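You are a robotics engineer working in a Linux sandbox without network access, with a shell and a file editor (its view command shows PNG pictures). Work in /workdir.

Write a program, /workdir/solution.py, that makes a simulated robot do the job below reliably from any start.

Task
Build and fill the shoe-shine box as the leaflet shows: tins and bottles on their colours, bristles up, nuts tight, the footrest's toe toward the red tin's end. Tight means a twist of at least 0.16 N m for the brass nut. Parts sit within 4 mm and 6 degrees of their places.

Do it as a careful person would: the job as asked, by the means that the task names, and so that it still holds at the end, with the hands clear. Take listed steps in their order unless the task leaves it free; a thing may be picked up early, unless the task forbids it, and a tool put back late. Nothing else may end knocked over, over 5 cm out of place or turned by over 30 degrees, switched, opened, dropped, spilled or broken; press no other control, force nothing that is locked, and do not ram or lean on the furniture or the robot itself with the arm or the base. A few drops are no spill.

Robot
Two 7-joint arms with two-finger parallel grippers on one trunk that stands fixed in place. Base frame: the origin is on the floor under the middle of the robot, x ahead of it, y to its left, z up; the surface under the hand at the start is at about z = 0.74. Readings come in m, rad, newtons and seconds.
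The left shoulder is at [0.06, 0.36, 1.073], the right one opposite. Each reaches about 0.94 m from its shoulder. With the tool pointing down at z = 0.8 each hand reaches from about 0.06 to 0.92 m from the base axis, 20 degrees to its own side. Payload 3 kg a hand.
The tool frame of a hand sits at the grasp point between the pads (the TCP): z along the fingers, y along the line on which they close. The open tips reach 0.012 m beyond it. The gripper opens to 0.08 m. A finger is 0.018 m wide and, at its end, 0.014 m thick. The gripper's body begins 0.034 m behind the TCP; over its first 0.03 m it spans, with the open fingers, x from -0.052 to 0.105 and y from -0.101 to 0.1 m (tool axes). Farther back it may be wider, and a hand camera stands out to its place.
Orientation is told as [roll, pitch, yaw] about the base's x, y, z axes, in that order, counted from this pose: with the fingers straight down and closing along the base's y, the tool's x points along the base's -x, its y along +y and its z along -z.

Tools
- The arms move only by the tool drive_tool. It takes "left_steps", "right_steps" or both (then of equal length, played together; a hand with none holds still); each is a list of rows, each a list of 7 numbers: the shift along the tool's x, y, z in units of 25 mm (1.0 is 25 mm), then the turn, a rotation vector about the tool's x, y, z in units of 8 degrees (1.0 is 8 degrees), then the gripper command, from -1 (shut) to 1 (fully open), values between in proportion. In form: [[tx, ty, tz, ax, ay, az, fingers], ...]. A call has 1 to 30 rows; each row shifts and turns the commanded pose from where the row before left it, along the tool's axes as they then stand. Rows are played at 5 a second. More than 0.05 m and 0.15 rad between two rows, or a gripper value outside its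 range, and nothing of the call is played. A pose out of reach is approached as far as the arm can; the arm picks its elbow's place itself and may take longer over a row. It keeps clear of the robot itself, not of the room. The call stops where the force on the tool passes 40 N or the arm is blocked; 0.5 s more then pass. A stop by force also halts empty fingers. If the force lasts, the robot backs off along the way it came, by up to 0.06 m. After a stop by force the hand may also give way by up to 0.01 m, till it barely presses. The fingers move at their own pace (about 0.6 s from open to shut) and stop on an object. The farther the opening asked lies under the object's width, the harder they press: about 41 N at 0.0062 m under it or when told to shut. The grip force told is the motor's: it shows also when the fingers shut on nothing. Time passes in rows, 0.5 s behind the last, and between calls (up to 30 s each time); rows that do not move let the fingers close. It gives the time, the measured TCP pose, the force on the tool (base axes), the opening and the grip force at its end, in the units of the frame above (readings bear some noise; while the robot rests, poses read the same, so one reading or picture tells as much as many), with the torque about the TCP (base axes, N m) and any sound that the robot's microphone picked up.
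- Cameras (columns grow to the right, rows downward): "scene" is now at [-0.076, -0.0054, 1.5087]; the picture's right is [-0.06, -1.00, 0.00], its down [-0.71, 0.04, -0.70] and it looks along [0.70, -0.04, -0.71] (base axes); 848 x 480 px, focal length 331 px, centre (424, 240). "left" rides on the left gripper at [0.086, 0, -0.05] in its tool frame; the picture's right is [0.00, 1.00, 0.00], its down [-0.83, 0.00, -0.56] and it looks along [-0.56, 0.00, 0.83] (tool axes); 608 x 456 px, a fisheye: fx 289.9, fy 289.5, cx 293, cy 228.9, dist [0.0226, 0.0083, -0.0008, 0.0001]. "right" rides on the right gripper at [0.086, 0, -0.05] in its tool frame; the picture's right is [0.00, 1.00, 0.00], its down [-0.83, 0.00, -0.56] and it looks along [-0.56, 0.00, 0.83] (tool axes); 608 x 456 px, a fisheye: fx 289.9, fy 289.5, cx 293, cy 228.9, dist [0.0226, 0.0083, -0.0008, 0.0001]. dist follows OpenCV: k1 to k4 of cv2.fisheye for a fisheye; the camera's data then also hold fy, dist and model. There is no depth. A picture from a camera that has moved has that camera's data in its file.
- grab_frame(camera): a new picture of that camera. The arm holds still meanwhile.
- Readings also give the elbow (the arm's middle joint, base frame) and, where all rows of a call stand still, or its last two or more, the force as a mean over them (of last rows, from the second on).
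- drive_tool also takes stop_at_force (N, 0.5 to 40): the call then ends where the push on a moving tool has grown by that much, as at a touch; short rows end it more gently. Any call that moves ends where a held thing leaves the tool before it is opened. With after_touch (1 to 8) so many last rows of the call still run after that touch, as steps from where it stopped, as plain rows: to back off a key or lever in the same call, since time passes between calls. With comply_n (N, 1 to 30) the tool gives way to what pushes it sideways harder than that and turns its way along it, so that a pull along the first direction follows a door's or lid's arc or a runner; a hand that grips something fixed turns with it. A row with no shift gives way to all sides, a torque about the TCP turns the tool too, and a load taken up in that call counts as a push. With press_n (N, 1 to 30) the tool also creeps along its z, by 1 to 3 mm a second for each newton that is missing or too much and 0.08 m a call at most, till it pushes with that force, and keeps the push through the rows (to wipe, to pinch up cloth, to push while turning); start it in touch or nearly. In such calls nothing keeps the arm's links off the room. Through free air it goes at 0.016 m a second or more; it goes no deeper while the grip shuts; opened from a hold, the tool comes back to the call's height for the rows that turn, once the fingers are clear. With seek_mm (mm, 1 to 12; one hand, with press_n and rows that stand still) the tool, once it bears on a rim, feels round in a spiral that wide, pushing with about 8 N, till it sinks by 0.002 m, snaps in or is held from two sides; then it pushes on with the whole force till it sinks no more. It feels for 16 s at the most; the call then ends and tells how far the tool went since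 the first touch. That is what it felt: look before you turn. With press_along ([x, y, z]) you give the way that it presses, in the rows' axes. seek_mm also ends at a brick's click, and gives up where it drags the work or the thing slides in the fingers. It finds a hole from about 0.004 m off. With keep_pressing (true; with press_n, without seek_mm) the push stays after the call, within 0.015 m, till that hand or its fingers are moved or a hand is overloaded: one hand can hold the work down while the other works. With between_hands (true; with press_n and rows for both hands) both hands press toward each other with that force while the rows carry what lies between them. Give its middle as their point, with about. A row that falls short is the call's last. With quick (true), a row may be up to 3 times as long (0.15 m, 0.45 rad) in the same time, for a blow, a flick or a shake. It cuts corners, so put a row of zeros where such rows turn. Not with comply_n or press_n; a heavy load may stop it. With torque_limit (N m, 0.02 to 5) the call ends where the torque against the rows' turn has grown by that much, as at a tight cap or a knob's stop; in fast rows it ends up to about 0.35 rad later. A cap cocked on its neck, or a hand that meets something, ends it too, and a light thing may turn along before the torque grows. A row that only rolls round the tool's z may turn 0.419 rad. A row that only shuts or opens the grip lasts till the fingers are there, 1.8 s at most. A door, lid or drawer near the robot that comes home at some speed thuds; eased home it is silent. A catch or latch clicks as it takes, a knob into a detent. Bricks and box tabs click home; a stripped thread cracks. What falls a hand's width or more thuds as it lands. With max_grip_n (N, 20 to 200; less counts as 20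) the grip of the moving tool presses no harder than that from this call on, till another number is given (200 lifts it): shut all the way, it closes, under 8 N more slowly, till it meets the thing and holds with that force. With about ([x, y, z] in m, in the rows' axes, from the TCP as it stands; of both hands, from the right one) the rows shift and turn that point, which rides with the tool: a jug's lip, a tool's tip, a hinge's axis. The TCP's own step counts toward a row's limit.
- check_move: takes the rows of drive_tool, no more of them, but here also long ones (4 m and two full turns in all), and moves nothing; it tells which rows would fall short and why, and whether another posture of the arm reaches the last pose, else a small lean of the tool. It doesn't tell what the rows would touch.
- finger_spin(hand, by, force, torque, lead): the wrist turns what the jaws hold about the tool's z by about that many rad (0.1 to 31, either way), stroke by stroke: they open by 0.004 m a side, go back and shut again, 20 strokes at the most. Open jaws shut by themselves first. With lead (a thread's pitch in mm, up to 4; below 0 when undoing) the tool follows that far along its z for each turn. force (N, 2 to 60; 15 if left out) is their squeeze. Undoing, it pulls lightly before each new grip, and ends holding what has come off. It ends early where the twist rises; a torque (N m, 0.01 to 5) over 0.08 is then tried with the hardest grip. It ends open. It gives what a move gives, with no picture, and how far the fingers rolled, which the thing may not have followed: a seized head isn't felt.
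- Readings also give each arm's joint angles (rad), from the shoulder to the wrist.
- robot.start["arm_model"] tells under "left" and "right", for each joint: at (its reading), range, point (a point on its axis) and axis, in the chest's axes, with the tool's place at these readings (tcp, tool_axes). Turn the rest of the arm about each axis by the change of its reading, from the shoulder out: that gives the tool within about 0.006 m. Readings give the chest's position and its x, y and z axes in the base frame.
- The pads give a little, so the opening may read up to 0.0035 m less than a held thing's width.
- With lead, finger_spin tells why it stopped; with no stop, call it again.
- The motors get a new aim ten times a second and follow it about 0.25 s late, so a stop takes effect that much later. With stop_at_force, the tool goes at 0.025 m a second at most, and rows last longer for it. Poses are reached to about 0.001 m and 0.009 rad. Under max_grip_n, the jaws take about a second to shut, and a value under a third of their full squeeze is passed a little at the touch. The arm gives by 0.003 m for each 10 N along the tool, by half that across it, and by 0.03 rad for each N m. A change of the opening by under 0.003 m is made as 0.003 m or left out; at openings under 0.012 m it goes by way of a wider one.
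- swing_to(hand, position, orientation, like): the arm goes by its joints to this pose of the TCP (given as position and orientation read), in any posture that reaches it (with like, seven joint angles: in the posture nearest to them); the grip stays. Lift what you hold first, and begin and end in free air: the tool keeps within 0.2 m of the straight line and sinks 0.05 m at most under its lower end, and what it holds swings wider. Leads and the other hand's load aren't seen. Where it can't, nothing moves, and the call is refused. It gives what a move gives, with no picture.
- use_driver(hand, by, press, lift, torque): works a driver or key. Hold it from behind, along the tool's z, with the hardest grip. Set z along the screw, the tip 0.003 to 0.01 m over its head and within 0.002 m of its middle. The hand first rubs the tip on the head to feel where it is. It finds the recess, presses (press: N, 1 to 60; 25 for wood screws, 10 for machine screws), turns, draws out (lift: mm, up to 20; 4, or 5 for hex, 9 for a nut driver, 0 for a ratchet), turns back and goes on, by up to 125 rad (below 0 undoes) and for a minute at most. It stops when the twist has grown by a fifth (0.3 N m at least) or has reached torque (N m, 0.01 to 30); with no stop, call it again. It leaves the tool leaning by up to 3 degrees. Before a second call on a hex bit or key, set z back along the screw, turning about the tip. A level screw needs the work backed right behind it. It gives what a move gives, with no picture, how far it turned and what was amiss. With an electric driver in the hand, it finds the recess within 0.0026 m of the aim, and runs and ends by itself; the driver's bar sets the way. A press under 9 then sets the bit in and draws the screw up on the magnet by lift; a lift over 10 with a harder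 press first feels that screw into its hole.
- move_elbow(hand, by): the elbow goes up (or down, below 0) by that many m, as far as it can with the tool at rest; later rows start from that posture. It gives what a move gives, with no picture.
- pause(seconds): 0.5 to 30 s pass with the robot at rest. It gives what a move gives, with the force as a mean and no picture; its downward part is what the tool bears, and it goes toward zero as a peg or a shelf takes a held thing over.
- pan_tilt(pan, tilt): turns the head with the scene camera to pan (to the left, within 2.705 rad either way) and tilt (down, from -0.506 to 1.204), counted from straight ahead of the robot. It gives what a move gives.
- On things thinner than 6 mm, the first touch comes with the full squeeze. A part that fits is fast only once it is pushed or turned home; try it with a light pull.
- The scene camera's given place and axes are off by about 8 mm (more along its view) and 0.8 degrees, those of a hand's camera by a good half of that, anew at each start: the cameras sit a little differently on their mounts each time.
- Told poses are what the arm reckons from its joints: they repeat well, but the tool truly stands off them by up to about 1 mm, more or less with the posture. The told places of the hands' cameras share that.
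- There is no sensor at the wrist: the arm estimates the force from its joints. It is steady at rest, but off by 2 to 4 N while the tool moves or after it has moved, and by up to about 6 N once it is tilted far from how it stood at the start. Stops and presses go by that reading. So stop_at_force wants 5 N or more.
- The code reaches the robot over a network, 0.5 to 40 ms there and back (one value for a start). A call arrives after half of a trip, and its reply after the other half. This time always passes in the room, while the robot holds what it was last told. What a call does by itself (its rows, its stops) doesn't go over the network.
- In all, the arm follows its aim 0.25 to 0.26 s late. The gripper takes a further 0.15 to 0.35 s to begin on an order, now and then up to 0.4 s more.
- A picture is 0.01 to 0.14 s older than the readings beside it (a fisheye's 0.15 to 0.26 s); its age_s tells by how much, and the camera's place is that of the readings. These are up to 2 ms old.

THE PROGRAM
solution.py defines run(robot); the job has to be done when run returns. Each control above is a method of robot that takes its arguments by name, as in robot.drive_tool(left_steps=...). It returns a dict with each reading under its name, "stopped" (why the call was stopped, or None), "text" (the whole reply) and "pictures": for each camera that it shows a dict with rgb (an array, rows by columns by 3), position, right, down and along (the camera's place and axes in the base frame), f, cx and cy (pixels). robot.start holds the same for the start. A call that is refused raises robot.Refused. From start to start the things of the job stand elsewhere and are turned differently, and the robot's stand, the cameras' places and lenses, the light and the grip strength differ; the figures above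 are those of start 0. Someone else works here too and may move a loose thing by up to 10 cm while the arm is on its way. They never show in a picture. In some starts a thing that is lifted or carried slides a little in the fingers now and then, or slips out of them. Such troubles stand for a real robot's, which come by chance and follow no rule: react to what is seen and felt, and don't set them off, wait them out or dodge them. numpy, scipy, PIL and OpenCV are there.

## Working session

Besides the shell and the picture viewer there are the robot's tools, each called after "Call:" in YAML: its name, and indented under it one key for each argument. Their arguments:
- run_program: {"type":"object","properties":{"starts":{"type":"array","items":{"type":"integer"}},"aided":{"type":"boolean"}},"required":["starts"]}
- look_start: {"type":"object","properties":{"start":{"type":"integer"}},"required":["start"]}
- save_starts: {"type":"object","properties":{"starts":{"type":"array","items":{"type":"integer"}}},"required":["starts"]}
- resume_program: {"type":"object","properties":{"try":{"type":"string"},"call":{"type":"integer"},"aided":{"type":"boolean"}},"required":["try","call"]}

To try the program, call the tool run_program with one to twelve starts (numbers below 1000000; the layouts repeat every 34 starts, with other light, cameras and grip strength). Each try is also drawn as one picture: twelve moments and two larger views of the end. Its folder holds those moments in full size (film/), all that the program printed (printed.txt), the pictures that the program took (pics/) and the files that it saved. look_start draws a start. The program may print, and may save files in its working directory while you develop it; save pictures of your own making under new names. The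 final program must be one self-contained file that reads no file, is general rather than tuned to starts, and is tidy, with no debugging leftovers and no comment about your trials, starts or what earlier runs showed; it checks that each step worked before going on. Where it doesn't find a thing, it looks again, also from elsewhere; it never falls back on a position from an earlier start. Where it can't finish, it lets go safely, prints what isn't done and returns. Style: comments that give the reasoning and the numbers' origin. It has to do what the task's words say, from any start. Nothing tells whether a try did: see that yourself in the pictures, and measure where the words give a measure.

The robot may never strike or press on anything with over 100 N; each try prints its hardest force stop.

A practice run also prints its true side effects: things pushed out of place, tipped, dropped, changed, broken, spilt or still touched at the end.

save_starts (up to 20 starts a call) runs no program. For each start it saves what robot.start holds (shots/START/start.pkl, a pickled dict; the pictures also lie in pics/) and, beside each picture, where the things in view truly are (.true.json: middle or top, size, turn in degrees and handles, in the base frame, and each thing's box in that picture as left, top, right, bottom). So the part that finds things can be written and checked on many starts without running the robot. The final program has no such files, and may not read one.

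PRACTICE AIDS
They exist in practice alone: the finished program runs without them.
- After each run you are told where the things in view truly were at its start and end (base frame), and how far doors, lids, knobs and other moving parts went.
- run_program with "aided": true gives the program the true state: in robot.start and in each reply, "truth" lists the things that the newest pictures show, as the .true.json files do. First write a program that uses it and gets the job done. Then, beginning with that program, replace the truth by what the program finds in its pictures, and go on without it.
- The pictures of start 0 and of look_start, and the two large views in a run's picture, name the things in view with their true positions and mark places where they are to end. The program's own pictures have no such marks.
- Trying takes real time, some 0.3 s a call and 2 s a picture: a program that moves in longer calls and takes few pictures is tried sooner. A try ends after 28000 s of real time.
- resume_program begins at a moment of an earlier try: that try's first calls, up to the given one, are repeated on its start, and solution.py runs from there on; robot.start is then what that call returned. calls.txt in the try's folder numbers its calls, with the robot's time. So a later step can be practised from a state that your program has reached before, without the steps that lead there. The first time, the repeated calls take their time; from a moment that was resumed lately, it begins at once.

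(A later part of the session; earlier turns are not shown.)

Call:
run_program:
  starts: [124,129,132,109,127,135,104,108,111,112,119,122]
  aided: false

```text
start 124: the program ran to its end; ended at 2028 s after 849 calls; force stops 0; side effects: none; picture: runs/030_start124/film.png
truly, at the start (base frame, m): side board middle [0.64, 0.31, 0.773], turned -90.0 degrees; end board middle [0.76, 0.265, 0.821], turned -90.0 degrees; side board middle [0.69, 0.31, 0.773], turned -90.0 degrees; end board middle [0.845, 0.365, 0.821], turned -90.0 degrees; pale divider middle [0.59, 0.31, 0.768], turned -90.0 degrees; small black polish tin middle [0.867, -0.315, 0.763], turned 173.0 degrees; small brown polish tin middle [0.846, -0.396, 0.763], turned 50.0 degrees; small red polish tin middle [0.588, -0.26, 0.763], turned -100.0 degrees; white lotion bottle middle [0.772, -0.482, 0.754], turned 178.0 degrees; blue lotion bottle middle [0.821, -0.236, 0.791], turned 137.0 degrees; round dauber middle [0.709, -0.185, 0.781], turned -1.0 degrees; buffing brush middle [0.661, -0.44, 0.766], turned -153.0 degrees; bridge board middle [0.595, 0.01, 0.769], turned -90.0 degrees; cast footrest middle [0.755, -0.331, 0.778], turned -90.0 degrees; brass nut middle [0.667, -0.223, 0.76], turned 145.0 degrees; brass nut middle [0.667, -0.354, 0.76], turned 13.0 degrees
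truly, at the end (base frame, m): side board middle [0.832, 0.011, 0.788], turned -90.0 degrees; end board middle [0.756, -0.117, 0.836], turned 0.0 degrees; side board middle [0.679, 0.01, 0.788], turned -90.0 degrees; end board middle [0.756, 0.138, 0.836], turned 0.0 degrees; pale divider middle [0.756, 0.01, 0.783], turned -90.0 degrees; small black polish tin middle [0.718, 0.083, 0.778], turned -173.0 degrees; small brown polish tin middle [0.72, 0.01, 0.778], turned 69.0 degrees; small red polish tin middle [0.72, -0.063, 0.778], turned -81.0 degrees; white lotion bottle middle [0.797, 0.097, 0.806], turned -73.0 degrees; blue lotion bottle middle [0.797, 0.052, 0.806], turned 99.0 degrees; round dauber middle [0.797, 0.01, 0.796], turned -30.0 degrees; buffing brush middle [0.793, -0.056, 0.783], turned -90.0 degrees; bridge board middle [0.756, 0.011, 0.884], turned -90.0 degrees; cast footrest middle [0.757, 0.009, 0.902], turned -89.0 degrees; brass nut middle [0.756, 0.138, 0.899], turned 45.0 degrees; brass nut middle [0.756, -0.117, 0.899], turned -22.0 degrees
Trying again: the fingers met something on their way to the white bottle.
Trying again: the left arm was stopped: stopped in row 3 (left hand): the held thing left the tool; the commanded pose is now the measured one.
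Trying again: the bridge did not come up with the hand.
Trying again: the right arm was stopped: stopped in row 3 (right hand): the held thing left the tool; the commanded pose is now the measured one.
Trying again: the right arm was stopped: stopped in row 5 (right hand): the held thing left the tool; the commanded pose is now the measured one.
The box is built and filled.

start 129: the program ran to its end; ended at 1724 s after 732 calls; force stops 0; side effects: none; picture: runs/030_start129/film.png
truly, at the start (base frame, m): side board middle [0.64, 0.21, 0.773], turned -90.0 degrees; end board middle [0.76, 0.165, 0.821], turned -90.0 degrees; side board middle [0.69, 0.21, 0.773], turned -90.0 degrees; end board middle [0.845, 0.265, 0.821], turned -90.0 degrees; pale divider middle [0.59, 0.21, 0.768], turned -90.0 degrees; small black polish tin middle [0.542, -0.345, 0.76], turned -87.0 degrees; small brown polish tin middle [0.665, -0.393, 0.763], turned -90.0 degrees; small red polish tin middle [0.674, -0.514, 0.763], turned -127.0 degrees; white lotion bottle middle [0.938, -0.362, 0.754], turned -91.0 degrees; blue lotion bottle middle [0.827, -0.391, 0.791], turned 144.0 degrees; round dauber middle [0.559, -0.447, 0.781], turned -8.0 degrees; buffing brush middle [0.84, -0.465, 0.768], turned -90.0 degrees; bridge board middle [0.595, -0.09, 0.769], turned -90.0 degrees; cast footrest middle [0.755, -0.431, 0.778], turned -90.0 degrees; brass nut middle [0.613, -0.331, 0.76], turned -64.0 degrees; brass nut middle [0.8, -0.311, 0.76], turned -165.0 degrees
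truly, at the end (base frame, m): side board middle [0.831, -0.09, 0.788], turned -90.0 degrees; end board middle [0.754, -0.217, 0.836], turned 0.0 degrees; side board middle [0.679, -0.09, 0.788], turned -90.0 degrees; end board middle [0.755, 0.038, 0.836], turned 0.0 degrees; pale divider middle [0.755, -0.089, 0.783], turned -90.0 degrees; small black polish tin middle [0.718, -0.017, 0.778], turned 69.0 degrees; small brown polish tin middle [0.718, -0.089, 0.778], turned -72.0 degrees; small red polish tin middle [0.718, -0.163, 0.778], turned -78.0 degrees; white lotion bottle middle [0.795, -0.001, 0.806], turned -121.0 degrees; blue lotion bottle middle [0.795, -0.047, 0.806], turned 103.0 degrees; round dauber middle [0.796, -0.09, 0.796], turned -43.0 degrees; buffing brush middle [0.791, -0.155, 0.783], turned -90.0 degrees; bridge board middle [0.754, -0.089, 0.884], turned -90.0 degrees; cast footrest middle [0.755, -0.09, 0.902], turned -90.0 degrees; brass nut middle [0.755, 0.038, 0.899], turned -119.0 degrees; brass nut middle [0.754, -0.217, 0.899], turned 115.0 degrees
The box is built and filled.

start 132: the program ran to its end; ended at 1762 s after 776 calls; force stops 0; side effects: none; picture: runs/030_start132/film.png
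truly, at the start (base frame, m): side board middle [0.54, 0.26, 0.773], turned -90.0 degrees; end board middle [0.66, 0.215, 0.821], turned -90.0 degrees; side board middle [0.59, 0.26, 0.773], turned -90.0 degrees; end board middle [0.745, 0.315, 0.821], turned -90.0 degrees; pale divider middle [0.49, 0.26, 0.768], turned -90.0 degrees; small black polish tin middle [0.51, -0.232, 0.763], turned -57.0 degrees; small brown polish tin middle [0.565, -0.343, 0.763], turned -90.0 degrees; small red polish tin middle [0.565, -0.431, 0.763], turned -90.0 degrees; white lotion bottle middle [0.631, -0.53, 0.754], turned 180.0 degrees; blue lotion bottle middle [0.746, -0.352, 0.791], turned 6.0 degrees; round dauber middle [0.847, -0.267, 0.75], turned 118.0 degrees; buffing brush middle [0.739, -0.456, 0.768], turned 142.0 degrees; bridge board middle [0.495, -0.04, 0.769], turned -90.0 degrees; cast footrest middle [0.655, -0.382, 0.778], turned -90.0 degrees; brass nut middle [0.5, -0.349, 0.76], turned 156.0 degrees; brass nut middle [0.499, -0.302, 0.76], turned 107.0 degrees
truly, at the end (base frame, m): side board middle [0.731, -0.04, 0.788], turned -90.0 degrees; end board middle [0.654, -0.168, 0.836], turned 180.0 degrees; side board middle [0.579, -0.042, 0.788], turned -90.0 degrees; end board middle [0.654, 0.087, 0.836], turned 0.0 degrees; pale divider middle [0.655, -0.04, 0.783], turned -90.0 degrees; small black polish tin middle [0.619, 0.032, 0.778], turned -24.0 degrees; small brown polish tin middle [0.618, -0.04, 0.778], turned -63.0 degrees; small red polish tin middle [0.618, -0.113, 0.778], turned -63.0 degrees; white lotion bottle middle [0.695, 0.048, 0.806], turned -138.0 degrees; blue lotion bottle middle [0.695, 0.002, 0.806], turned 33.0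 degrees; round dauber middle [0.696, -0.041, 0.796], turned -121.0 degrees; buffing brush middle [0.692, -0.107, 0.783], turned -90.0 degrees; bridge board middle [0.653, -0.04, 0.884], turned -90.0 degrees; cast footrest middle [0.654, -0.041, 0.902], turned -90.0 degrees; brass nut middle [0.654, 0.087, 0.899], turned 171.0 degrees; brass nut middle [0.654, -0.168, 0.899], turned 66.0 degrees
Trying again: the fingers met something on their way to the white bottle.
The box is built and filled.

start 109: the program ran to its end; ended at 1730 s after 731 calls; force stops 0; side effects: none; picture: runs/030_start109/film.png
truly, at the start (base frame, m): side board middle [0.54, 0.21, 0.773], turned -90.0 degrees; end board middle [0.66, 0.165, 0.821], turned -90.0 degrees; side board middle [0.59, 0.21, 0.773], turned -90.0 degrees; end board middle [0.745, 0.265, 0.821], turned -90.0 degrees; pale divider middle [0.49, 0.21, 0.768], turned -90.0 degrees; small black polish tin middle [0.565, -0.305, 0.763], turned -90.0 degrees; small brown polish tin middle [0.565, -0.393, 0.763], turned -90.0 degrees; small red polish tin middle [0.565, -0.481, 0.763], turned -90.0 degrees; white lotion bottle middle [0.638, -0.292, 0.791], turned -138.0 degrees; blue lotion bottle middle [0.732, -0.314, 0.791], turned -4.0 degrees; round dauber middle [0.851, -0.421, 0.75], turned 89.0 degrees; buffing brush middle [0.717, -0.479, 0.768], turned -67.0 degrees; bridge board middle [0.495, -0.09, 0.769], turned -90.0 degrees; cast footrest middle [0.62, -0.401, 0.769], turned -94.0 degrees; brass nut middle [0.51, -0.406, 0.76], turned 92.0 degrees; brass nut middle [0.486, -0.51, 0.76], turned 127.0 degrees
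truly, at the end (base frame, m): side board middle [0.732, -0.089, 0.788], turned -90.0 degrees; end board middle [0.656, -0.217, 0.836], turned -180.0 degrees; side board middle [0.579, -0.089, 0.788], turned -90.0 degrees; end board middle [0.656, 0.037, 0.836], turned 0.0 degrees; pale divider middle [0.656, -0.09, 0.783], turned -90.0 degrees; small black polish tin middle [0.62, -0.016, 0.778], turned -42.0 degrees; small brown polish tin middle [0.619, -0.089, 0.778], turned -23.0 degrees; small red polish tin middle [0.62, -0.162, 0.778], turned -51.0 degrees; white lotion bottle middle [0.698, -0.002, 0.806], turned -127.0 degrees; blue lotion bottle middle [0.696, -0.048, 0.806], turned 28.0 degrees; round dauber middle [0.696, -0.091, 0.796], turned -154.0 degrees; buffing brush middle [0.693, -0.156, 0.783], turned -90.0 degrees; bridge board middle [0.656, -0.09, 0.884], turned -90.0 degrees; cast footrest middle [0.657, -0.092, 0.902], turned -90.0 degrees; brass nut middle [0.656, 0.037, 0.899], turned 75.0 degrees; brass nut middle [0.656, -0.217, 0.899], turned 87.0 degrees
The box is built and filled.

start 127: the program ran to its end; ended at 1536 s after 658 calls; force stops 0; side effects: none; picture: runs/030_start127/film.png
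truly, at the start (base frame, m): side board middle [0.54, 0.31, 0.773], turned -90.0 degrees; end board middle [0.66, 0.265, 0.821], turned -90.0 degrees; side board middle [0.59, 0.31, 0.773], turned -90.0 degrees; end board middle [0.745, 0.365, 0.821], turned -90.0 degrees; pale divider middle [0.49, 0.31, 0.768], turned -90.0 degrees; small black polish tin middle [0.46, -0.253, 0.763], turned 70.0 degrees; small brown polish tin middle [0.556, -0.312, 0.763], turned 7.0 degrees; small red polish tin middle [0.569, -0.426, 0.763], turned 162.0 degrees; white lotion bottle middle [0.735, -0.478, 0.754], turned -1.0 degrees; blue lotion bottle middle [0.575, -0.222, 0.791], turned 38.0 degrees; round dauber middle [0.441, -0.437, 0.769], turned 166.0 degrees; buffing brush middle [0.74, -0.365, 0.768], turned -90.0 degrees; bridge board middle [0.495, 0.01, 0.769], turned -90.0 degrees; cast footrest middle [0.655, -0.332, 0.778], turned -90.0 degrees; brass nut middle [0.49, -0.335, 0.763], turned -90.0 degrees; brass nut middle [0.741, -0.213, 0.76], turned 83.0 degrees
truly, at the end (base frame, m): side board middle [0.732, 0.009, 0.788], turned -90.0 degrees; end board middle [0.655, -0.118, 0.836], turned 180.0 degrees; side board middle [0.58, 0.009, 0.788], turned -90.0 degrees; end board middle [0.655, 0.137, 0.836], turned 0.0 degrees; pale divider middle [0.656, 0.01, 0.783], turned -90.0 degrees; small black polish tin middle [0.619, 0.082, 0.778], turned 100.0 degrees; small brown polish tin middle [0.619, 0.01, 0.778], turned 39.0 degrees; small red polish tin middle [0.618, -0.062, 0.778], turned -168.0 degrees; white lotion bottle middle [0.697, 0.097, 0.806], turned -69.0 degrees; blue lotion bottle middle [0.696, 0.051, 0.806], turned 99.0 degrees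; round dauber middle [0.696, 0.009, 0.796], turned -101.0 degrees; buffing brush middle [0.692, -0.057, 0.783], turned -90.0 degrees; bridge board middle [0.654, 0.009, 0.884], turned -90.0 degrees; cast footrest middle [0.655, 0.007, 0.902], turned -90.0 degrees; brass nut middle [0.655, 0.137, 0.899], turned -41.0 degrees; brass nut middle [0.655, -0.118, 0.899], turned 5.0 degrees
Trying again: the right arm was stopped: stopped in row 13 (right hand): the held thing left the tool; the commanded pose is now the measured one.
The box is built and filled.

start 135: the program ran to its end; ended at 1750 s after 752 calls; force stops 0; side effects: none; picture: runs/030_start135/film.png
truly, at the start (base frame, m): side board middle [0.64, 0.21, 0.773], turned -90.0 degrees; end board middle [0.76, 0.165, 0.821], turned -90.0 degrees; side board middle [0.69, 0.21, 0.773], turned -90.0 degrees; end board middle [0.845, 0.265, 0.821], turned -90.0 degrees; pale divider middle [0.59, 0.21, 0.768], turned -90.0 degrees; small black polish tin middle [0.648, -0.305, 0.763], turned -120.0 degrees; small brown polish tin middle [0.665, -0.393, 0.763], turned -90.0 degrees; small red polish tin middle [0.678, -0.51, 0.763], turned -76.0 degrees; white lotion bottle middle [0.939, -0.4, 0.754], turned 92.0 degrees; blue lotion bottle middle [0.84, -0.355, 0.791], turned -90.0 degrees; round dauber middle [0.883, -0.277, 0.781], turned 56.0 degrees; buffing brush middle [0.846, -0.489, 0.768], turned 84.0 degrees; bridge board middle [0.595, -0.09, 0.769], turned -90.0 degrees; cast footrest middle [0.755, -0.431, 0.778], turned -90.0 degrees; brass nut middle [0.606, -0.368, 0.76], turned -5.0 degrees; brass nut middle [0.59, -0.49, 0.763], turned -90.0 degrees
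truly, at the end (base frame, m): side board middle [0.831, -0.09, 0.788], turned -90.0 degrees; end board middle [0.755, -0.217, 0.836], turned 0.0 degrees; side board middle [0.679, -0.09, 0.788], turned -90.0 degrees; end board middle [0.756, 0.038, 0.836], turned 0.0 degrees; pale divider middle [0.755, -0.09, 0.783], turned -90.0 degrees; small black polish tin middle [0.719, -0.016, 0.778], turned -100.0 degrees; small brown polish tin middle [0.719, -0.089, 0.778], turned -64.0 degrees; small red polish tin middle [0.718, -0.162, 0.778], turned -41.0 degrees; white lotion bottle middle [0.796, -0.002, 0.806], turned 144.0 degrees; blue lotion bottle middle [0.797, -0.048, 0.806], turned -99.0 degrees; round dauber middle [0.797, -0.09, 0.796], turned 106.0 degrees; buffing brush middle [0.792, -0.156, 0.783], turned 90.0 degrees; bridge board middle [0.756, -0.089, 0.884], turned -90.0 degrees; cast footrest middle [0.756, -0.09, 0.902], turned -90.0 degrees; brass nut middle [0.756, 0.038, 0.899], turned -34.0 degrees; brass nut middle [0.755, -0.217, 0.899], turned -109.0 degrees
The box is built and filled.

start 104: the program ran to its end; ended at 1664 s after 707 calls; force stops 0; side effects: none; picture: runs/030_start104/film.png
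truly, at the start (base frame, m): side board middle [0.64, 0.31, 0.773], turned -90.0 degrees; end board middle [0.76, 0.265, 0.821], turned -90.0 degrees; side board middle [0.69, 0.31, 0.773], turned -90.0 degrees; end board middle [0.845, 0.365, 0.821], turned -90.0 degrees; pale divider middle [0.59, 0.31, 0.768], turned -90.0 degrees; small black polish tin middle [0.623, -0.184, 0.763], turned -19.0 degrees; small brown polish tin middle [0.665, -0.293, 0.763], turned -90.0 degrees; small red polish tin middle [0.698, -0.211, 0.763], turned -179.0 degrees; white lotion bottle middle [0.886, -0.179, 0.791], turned 39.0 degrees; blue lotion bottle middle [0.84, -0.255, 0.791], turned -90.0 degrees; round dauber middle [0.553, -0.477, 0.75], turned 179.0 degrees; buffing brush middle [0.835, -0.41, 0.768], turned 79.0 degrees; bridge board middle [0.595, 0.01, 0.769], turned -90.0 degrees; cast footrest middle [0.755, -0.331, 0.778], turned -90.0 degrees; brass nut middle [0.824, -0.321, 0.76], turned -92.0 degrees; brass nut middle [0.606, -0.42, 0.76], turned -83.0 degrees
truly, at the end (base frame, m): side board middle [0.831, 0.009, 0.788], turned -90.0 degrees; end board middle [0.755, -0.118, 0.836], turned 180.0 degrees; side board middle [0.679, 0.007, 0.788], turned -90.0 degrees; end board middle [0.755, 0.137, 0.836], turned 0.0 degrees; pale divider middle [0.755, 0.01, 0.783], turned -90.0 degrees; small black polish tin middle [0.719, 0.082, 0.778], turned 0.0 degrees; small brown polish tin middle [0.719, 0.009, 0.778], turned -59.0 degrees; small red polish tin middle [0.72, -0.063, 0.778], turned 153.0 degrees; white lotion bottle middle [0.795, 0.098, 0.806], turned 56.0 degrees; blue lotion bottle middle [0.797, 0.052, 0.806], turned -127.0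 degrees; round dauber middle [0.796, 0.009, 0.796], turned -62.0 degrees; buffing brush middle [0.793, -0.057, 0.783], turned 90.0 degrees; bridge board middle [0.755, 0.009, 0.884], turned -90.0 degrees; cast footrest middle [0.755, 0.007, 0.902], turned -90.0 degrees; brass nut middle [0.755, 0.137, 0.899], turned -89.0 degrees; brass nut middle [0.755, -0.118, 0.899], turned 17.0 degrees
The box is built and filled.

start 108: the program ran to its end; ended at 1482 s after 620 calls; force stops 0; side effects: none; picture: runs/030_start108/film.png
truly, at the start (base frame, m): side board middle [0.59, 0.16, 0.773], turned -90.0 degrees; end board middle [0.71, 0.115, 0.821], turned -90.0 degrees; side board middle [0.64, 0.16, 0.773], turned -90.0 degrees; end board middle [0.795, 0.215, 0.821], turned -90.0 degrees; pale divider middle [0.54, 0.16, 0.768], turned -90.0 degrees; small black polish tin middle [0.63, -0.336, 0.763], turned -37.0 degrees; small brown polish tin middle [0.615, -0.443, 0.763], turned -90.0 degrees; small red polish tin middle [0.589, -0.552, 0.763], turned -62.0 degrees; white lotion bottle middle [0.832, -0.311, 0.791], turned 85.0 degrees; blue lotion bottle middle [0.719, -0.563, 0.791], turned 83.0 degrees; round dauber middle [0.836, -0.571, 0.781], turned 12.0 degrees; buffing brush middle [0.8, -0.442, 0.768], turned -111.0 degrees; bridge board middle [0.545, -0.14, 0.769], turned -90.0 degrees; cast footrest middle [0.736, -0.453, 0.769], turned -92.0 degrees; brass nut middle [0.561, -0.366, 0.76], turned 7.0 degrees; brass nut middle [0.547, -0.425, 0.76], turned -3.0 degrees
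truly, at the end (base frame, m): side board middle [0.782, -0.14, 0.788], turned -90.0 degrees; end board middle [0.705, -0.268, 0.836], turned 180.0 degrees; side board middle [0.63, -0.141, 0.788], turned -90.0 degrees; end board middle [0.706, -0.012, 0.836], turned 180.0 degrees; pale divider middle [0.706, -0.139, 0.783], turned -90.0 degrees; small black polish tin middle [0.669, -0.066, 0.778], turned -8.0 degrees; small brown polish tin middle [0.669, -0.14, 0.778], turned -64.0 degrees; small red polish tin middle [0.669, -0.212, 0.778], turned -18.0 degrees; white lotion bottle middle [0.747, -0.052, 0.806], turned 157.0 degrees; blue lotion bottle middle [0.747, -0.097, 0.806], turned 128.0 degrees; round dauber middle [0.747, -0.141, 0.796], turned 115.0 degrees; buffing brush middle [0.743, -0.205, 0.783], turned -90.0 degrees; bridge board middle [0.706, -0.14, 0.884], turned -90.0 degrees; cast footrest middle [0.706, -0.142, 0.902], turned -90.0 degrees; brass nut middle [0.705, -0.268, 0.899], turned -21.0 degrees; brass nut middle [0.706, -0.012, 0.899], turned 94.0 degrees
The box is built and filled.

start 111: the program ran to its end; ended at 1560 s after 654 calls; force stops 0; side effects: none; picture: runs/030_start111/film.png
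truly, at the start (base frame, m): side board middle [0.54, 0.26, 0.773], turned -90.0 degrees; end board middle [0.66, 0.215, 0.821], turned -90.0 degrees; side board middle [0.59, 0.26, 0.773], turned -90.0 degrees; end board middle [0.745, 0.315, 0.821], turned -90.0 degrees; pale divider middle [0.49, 0.26, 0.768], turned -90.0 degrees; small black polish tin middle [0.641, -0.232, 0.763], turned -82.0 degrees; small brown polish tin middle [0.565, -0.343, 0.763], turned -90.0 degrees; small red polish tin middle [0.549, -0.488, 0.76], turned -85.0 degrees; white lotion bottle middle [0.838, -0.445, 0.754], turned 94.0 degrees; blue lotion bottle middle [0.502, -0.314, 0.791], turned -140.0 degrees; round dauber middle [0.699, -0.24, 0.781], turned 28.0 degrees; buffing brush middle [0.74, -0.415, 0.768], turned -90.0 degrees; bridge board middle [0.495, -0.04, 0.769], turned -90.0 degrees; cast footrest middle [0.655, -0.381, 0.778], turned -90.0 degrees; brass nut middle [0.593, -0.4, 0.76], turned -105.0 degrees; brass nut middle [0.49, -0.44, 0.763], turned -90.0 degrees
truly, at the end (base frame, m): side board middle [0.731, -0.039, 0.788], turned -90.0 degrees; end board middle [0.655, 0.088, 0.836], turned 0.0 degrees; side board middle [0.58, -0.041, 0.788], turned -90.0 degrees; end board middle [0.655, -0.168, 0.836], turned 180.0 degrees; pale divider middle [0.656, -0.04, 0.783], turned -90.0 degrees; small black polish tin middle [0.619, 0.033, 0.778], turned 21.0 degrees; small brown polish tin middle [0.618, -0.04, 0.778], turned -38.0 degrees; small red polish tin middle [0.619, -0.112, 0.778], turned -79.0 degrees; white lotion bottle middle [0.696, 0.048, 0.806], turned -43.0 degrees; blue lotion bottle middle [0.696, 0.002, 0.806], turned -93.0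 degrees; round dauber middle [0.696, -0.041, 0.796], turned 50.0 degrees; buffing brush middle [0.692, -0.106, 0.783], turned -90.0 degrees; bridge board middle [0.654, -0.039, 0.884], turned -90.0 degrees; cast footrest middle [0.655, -0.041, 0.902], turned -90.0 degrees; brass nut middle [0.655, -0.168, 0.899], turned -147.0 degrees; brass nut middle [0.655, 0.088, 0.899], turned -41.0 degrees
The box is built and filled.

start 112: the program ran to its end; ended at 1606 s after 694 calls; force stops 0; side effects: none; picture: runs/030_start112/film.png
truly, at the start (base frame, m): side board middle [0.64, 0.21, 0.773], turned -90.0 degrees; end board middle [0.76, 0.165, 0.821], turned -90.0 degrees; side board middle [0.69, 0.21, 0.773], turned -90.0 degrees; end board middle [0.845, 0.265, 0.821], turned -90.0 degrees; pale divider middle [0.59, 0.21, 0.768], turned -90.0 degrees; small black polish tin middle [0.832, -0.297, 0.763], turned -129.0 degrees; small brown polish tin middle [0.588, -0.368, 0.763], turned 4.0 degrees; small red polish tin middle [0.677, -0.408, 0.763], turned 77.0 degrees; white lotion bottle middle [0.937, -0.517, 0.754], turned -90.0 degrees; blue lotion bottle middle [0.656, -0.516, 0.791], turned -43.0 degrees; round dauber middle [0.886, -0.457, 0.781], turned -77.0 degrees; buffing brush middle [0.84, -0.465, 0.768], turned -90.0 degrees; bridge board middle [0.595, -0.09, 0.769], turned -90.0 degrees; cast footrest middle [0.755, -0.431, 0.778], turned -90.0 degrees; brass nut middle [0.717, -0.312, 0.76], turned -94.0 degrees; brass nut middle [0.59, -0.49, 0.763], turned -90.0 degrees
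truly, at the end (base frame, m): side board middle [0.831, -0.09, 0.788], turned -90.0 degrees; end board middle [0.754, -0.217, 0.836], turned 0.0 degrees; side board middle [0.679, -0.089, 0.788], turned -90.0 degrees; end board middle [0.754, 0.038, 0.836], turned 0.0 degrees; pale divider middle [0.755, -0.089, 0.783], turned -90.0 degrees; small black polish tin middle [0.719, -0.016, 0.778], turned -149.0 degrees; small brown polish tin middle [0.719, -0.09, 0.778], turned 31.0 degrees; small red polish tin middle [0.719, -0.163, 0.778], turned 115.0 degrees; white lotion bottle middle [0.795, -0.002, 0.806], turned 51.0 degrees; blue lotion bottle middle [0.796, -0.047, 0.806], turned -64.0 degrees; round dauber middle [0.795, -0.089, 0.796], turned 2.0 degrees; buffing brush middle [0.791, -0.156, 0.783], turned 90.0 degrees; bridge board middle [0.755, -0.09, 0.884], turned -90.0 degrees; cast footrest middle [0.755, -0.092, 0.902], turned -90.0 degrees; brass nut middle [0.754, 0.038, 0.899], turned -116.0 degrees; brass nut middle [0.754, -0.217, 0.899], turned -115.0 degrees
The box is built and filled.

start 119: the program ran to its end; ended at 1537 s after 630 calls; force stops 0; side effects: none; picture: runs/030_start119/film.png
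truly, at the start (base frame, m): side board middle [0.54, 0.21, 0.773], turned -90.0 degrees; end board middle [0.66, 0.165, 0.821], turned -90.0 degrees; side board middle [0.59, 0.21, 0.773], turned -90.0 degrees; end board middle [0.745, 0.265, 0.821], turned -90.0 degrees; pale divider middle [0.49, 0.21, 0.768], turned -90.0 degrees; small black polish tin middle [0.565, -0.305, 0.763], turned -90.0 degrees; small brown polish tin middle [0.565, -0.393, 0.763], turned -90.0 degrees; small red polish tin middle [0.561, -0.462, 0.763], turned -91.0 degrees; white lotion bottle middle [0.74, -0.295, 0.791], turned -90.0 degrees; blue lotion bottle middle [0.746, -0.371, 0.791], turned 49.0 degrees; round dauber middle [0.776, -0.253, 0.781], turned -25.0 degrees; buffing brush middle [0.751, -0.507, 0.768], turned -97.0 degrees; bridge board middle [0.495, -0.09, 0.769], turned -90.0 degrees; cast footrest middle [0.621, -0.521, 0.766], turned -84.0 degrees; brass nut middle [0.489, -0.392, 0.76], turned -118.0 degrees; brass nut middle [0.725, -0.43, 0.76], turned -163.0 degrees
truly, at the end (base frame, m): side board middle [0.73, -0.09, 0.788], turned -90.0 degrees; end board middle [0.654, -0.217, 0.836], turned 180.0 degrees; side board middle [0.579, -0.091, 0.788], turned -90.0 degrees; end board middle [0.654, 0.038, 0.836], turned 0.0 degrees; pale divider middle [0.655, -0.089, 0.783], turned -90.0 degrees; small black polish tin middle [0.618, -0.016, 0.778], turned -66.0 degrees; small brown polish tin middle [0.618, -0.09, 0.778], turned -93.0 degrees; small red polish tin middle [0.618, -0.162, 0.778], turned 28.0 degrees; white lotion bottle middle [0.696, -0.002, 0.806], turned -66.0 degrees; blue lotion bottle middle [0.697, -0.047, 0.806], turned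 68.0 degrees; round dauber middle [0.697, -0.09, 0.796], turned 36.0 degrees; buffing brush middle [0.692, -0.156, 0.783], turned -89.0 degrees; bridge board middle [0.654, -0.09, 0.884], turned -90.0 degrees; cast footrest middle [0.654, -0.092, 0.902], turned -90.0 degrees; brass nut middle [0.654, 0.038, 0.899], turned -109.0 degrees; brass nut middle [0.654, -0.217, 0.899], turned -167.0 degrees
The box is built and filled.

start 122: the program ran to its end; ended at 1754 s after 726 calls; force stops 0; side effects: none; picture: runs/030_start122/film.png
truly, at the start (base frame, m): side board middle [0.64, 0.31, 0.773], turned -90.0 degrees; end board middle [0.76, 0.265, 0.821], turned -90.0 degrees; side board middle [0.69, 0.31, 0.773], turned -90.0 degrees; end board middle [0.845, 0.365, 0.821], turned -90.0 degrees; pale divider middle [0.59, 0.31, 0.768], turned -90.0 degrees; small black polish tin middle [0.578, -0.183, 0.763], turned -20.0 degrees; small brown polish tin middle [0.686, -0.281, 0.763], turned 99.0 degrees; small red polish tin middle [0.665, -0.381, 0.763], turned -90.0 degrees; white lotion bottle middle [0.806, -0.166, 0.791], turned -152.0 degrees; blue lotion bottle middle [0.84, -0.255, 0.791], turned -90.0 degrees; round dauber middle [0.939, -0.349, 0.75], turned 93.0 degrees; buffing brush middle [0.832, -0.393, 0.768], turned 53.0 degrees; bridge board middle [0.595, 0.01, 0.769], turned -90.0 degrees; cast footrest middle [0.755, -0.332, 0.778], turned -90.0 degrees; brass nut middle [0.611, -0.273, 0.76], turned -169.0 degrees; brass nut middle [0.588, -0.352, 0.76], turned -148.0 degrees
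truly, at the end (base frame, m): side board middle [0.831, 0.009, 0.788], turned -90.0 degrees; end board middle [0.756, -0.118, 0.836], turned 180.0 degrees; side board middle [0.679, 0.01, 0.788], turned -90.0 degrees; end board middle [0.755, 0.138, 0.836], turned 0.0 degrees; pale divider middle [0.755, 0.01, 0.783], turned -90.0 degrees; small black polish tin middle [0.72, 0.083, 0.778], turned -9.0 degrees; small brown polish tin middle [0.718, 0.011, 0.778], turned 150.0 degrees; small red polish tin middle [0.719, -0.062, 0.778], turned -64.0 degrees; white lotion bottle middle [0.796, 0.098, 0.806], turned -175.0 degrees; blue lotion bottle middle [0.796, 0.052, 0.806], turned -134.0 degrees; round dauber middle [0.796, 0.01, 0.796], turned 156.0 degrees; buffing brush middle [0.793, -0.056, 0.783], turned -90.0 degrees; bridge board middle [0.755, 0.009, 0.884], turned -90.0 degrees; cast footrest middle [0.754, 0.007, 0.902], turned -90.0 degrees; brass nut middle [0.756, -0.118, 0.899], turned 124.0 degrees; brass nut middle [0.755, 0.138, 0.899], turned -171.0 degrees
The box is built and filled.
```

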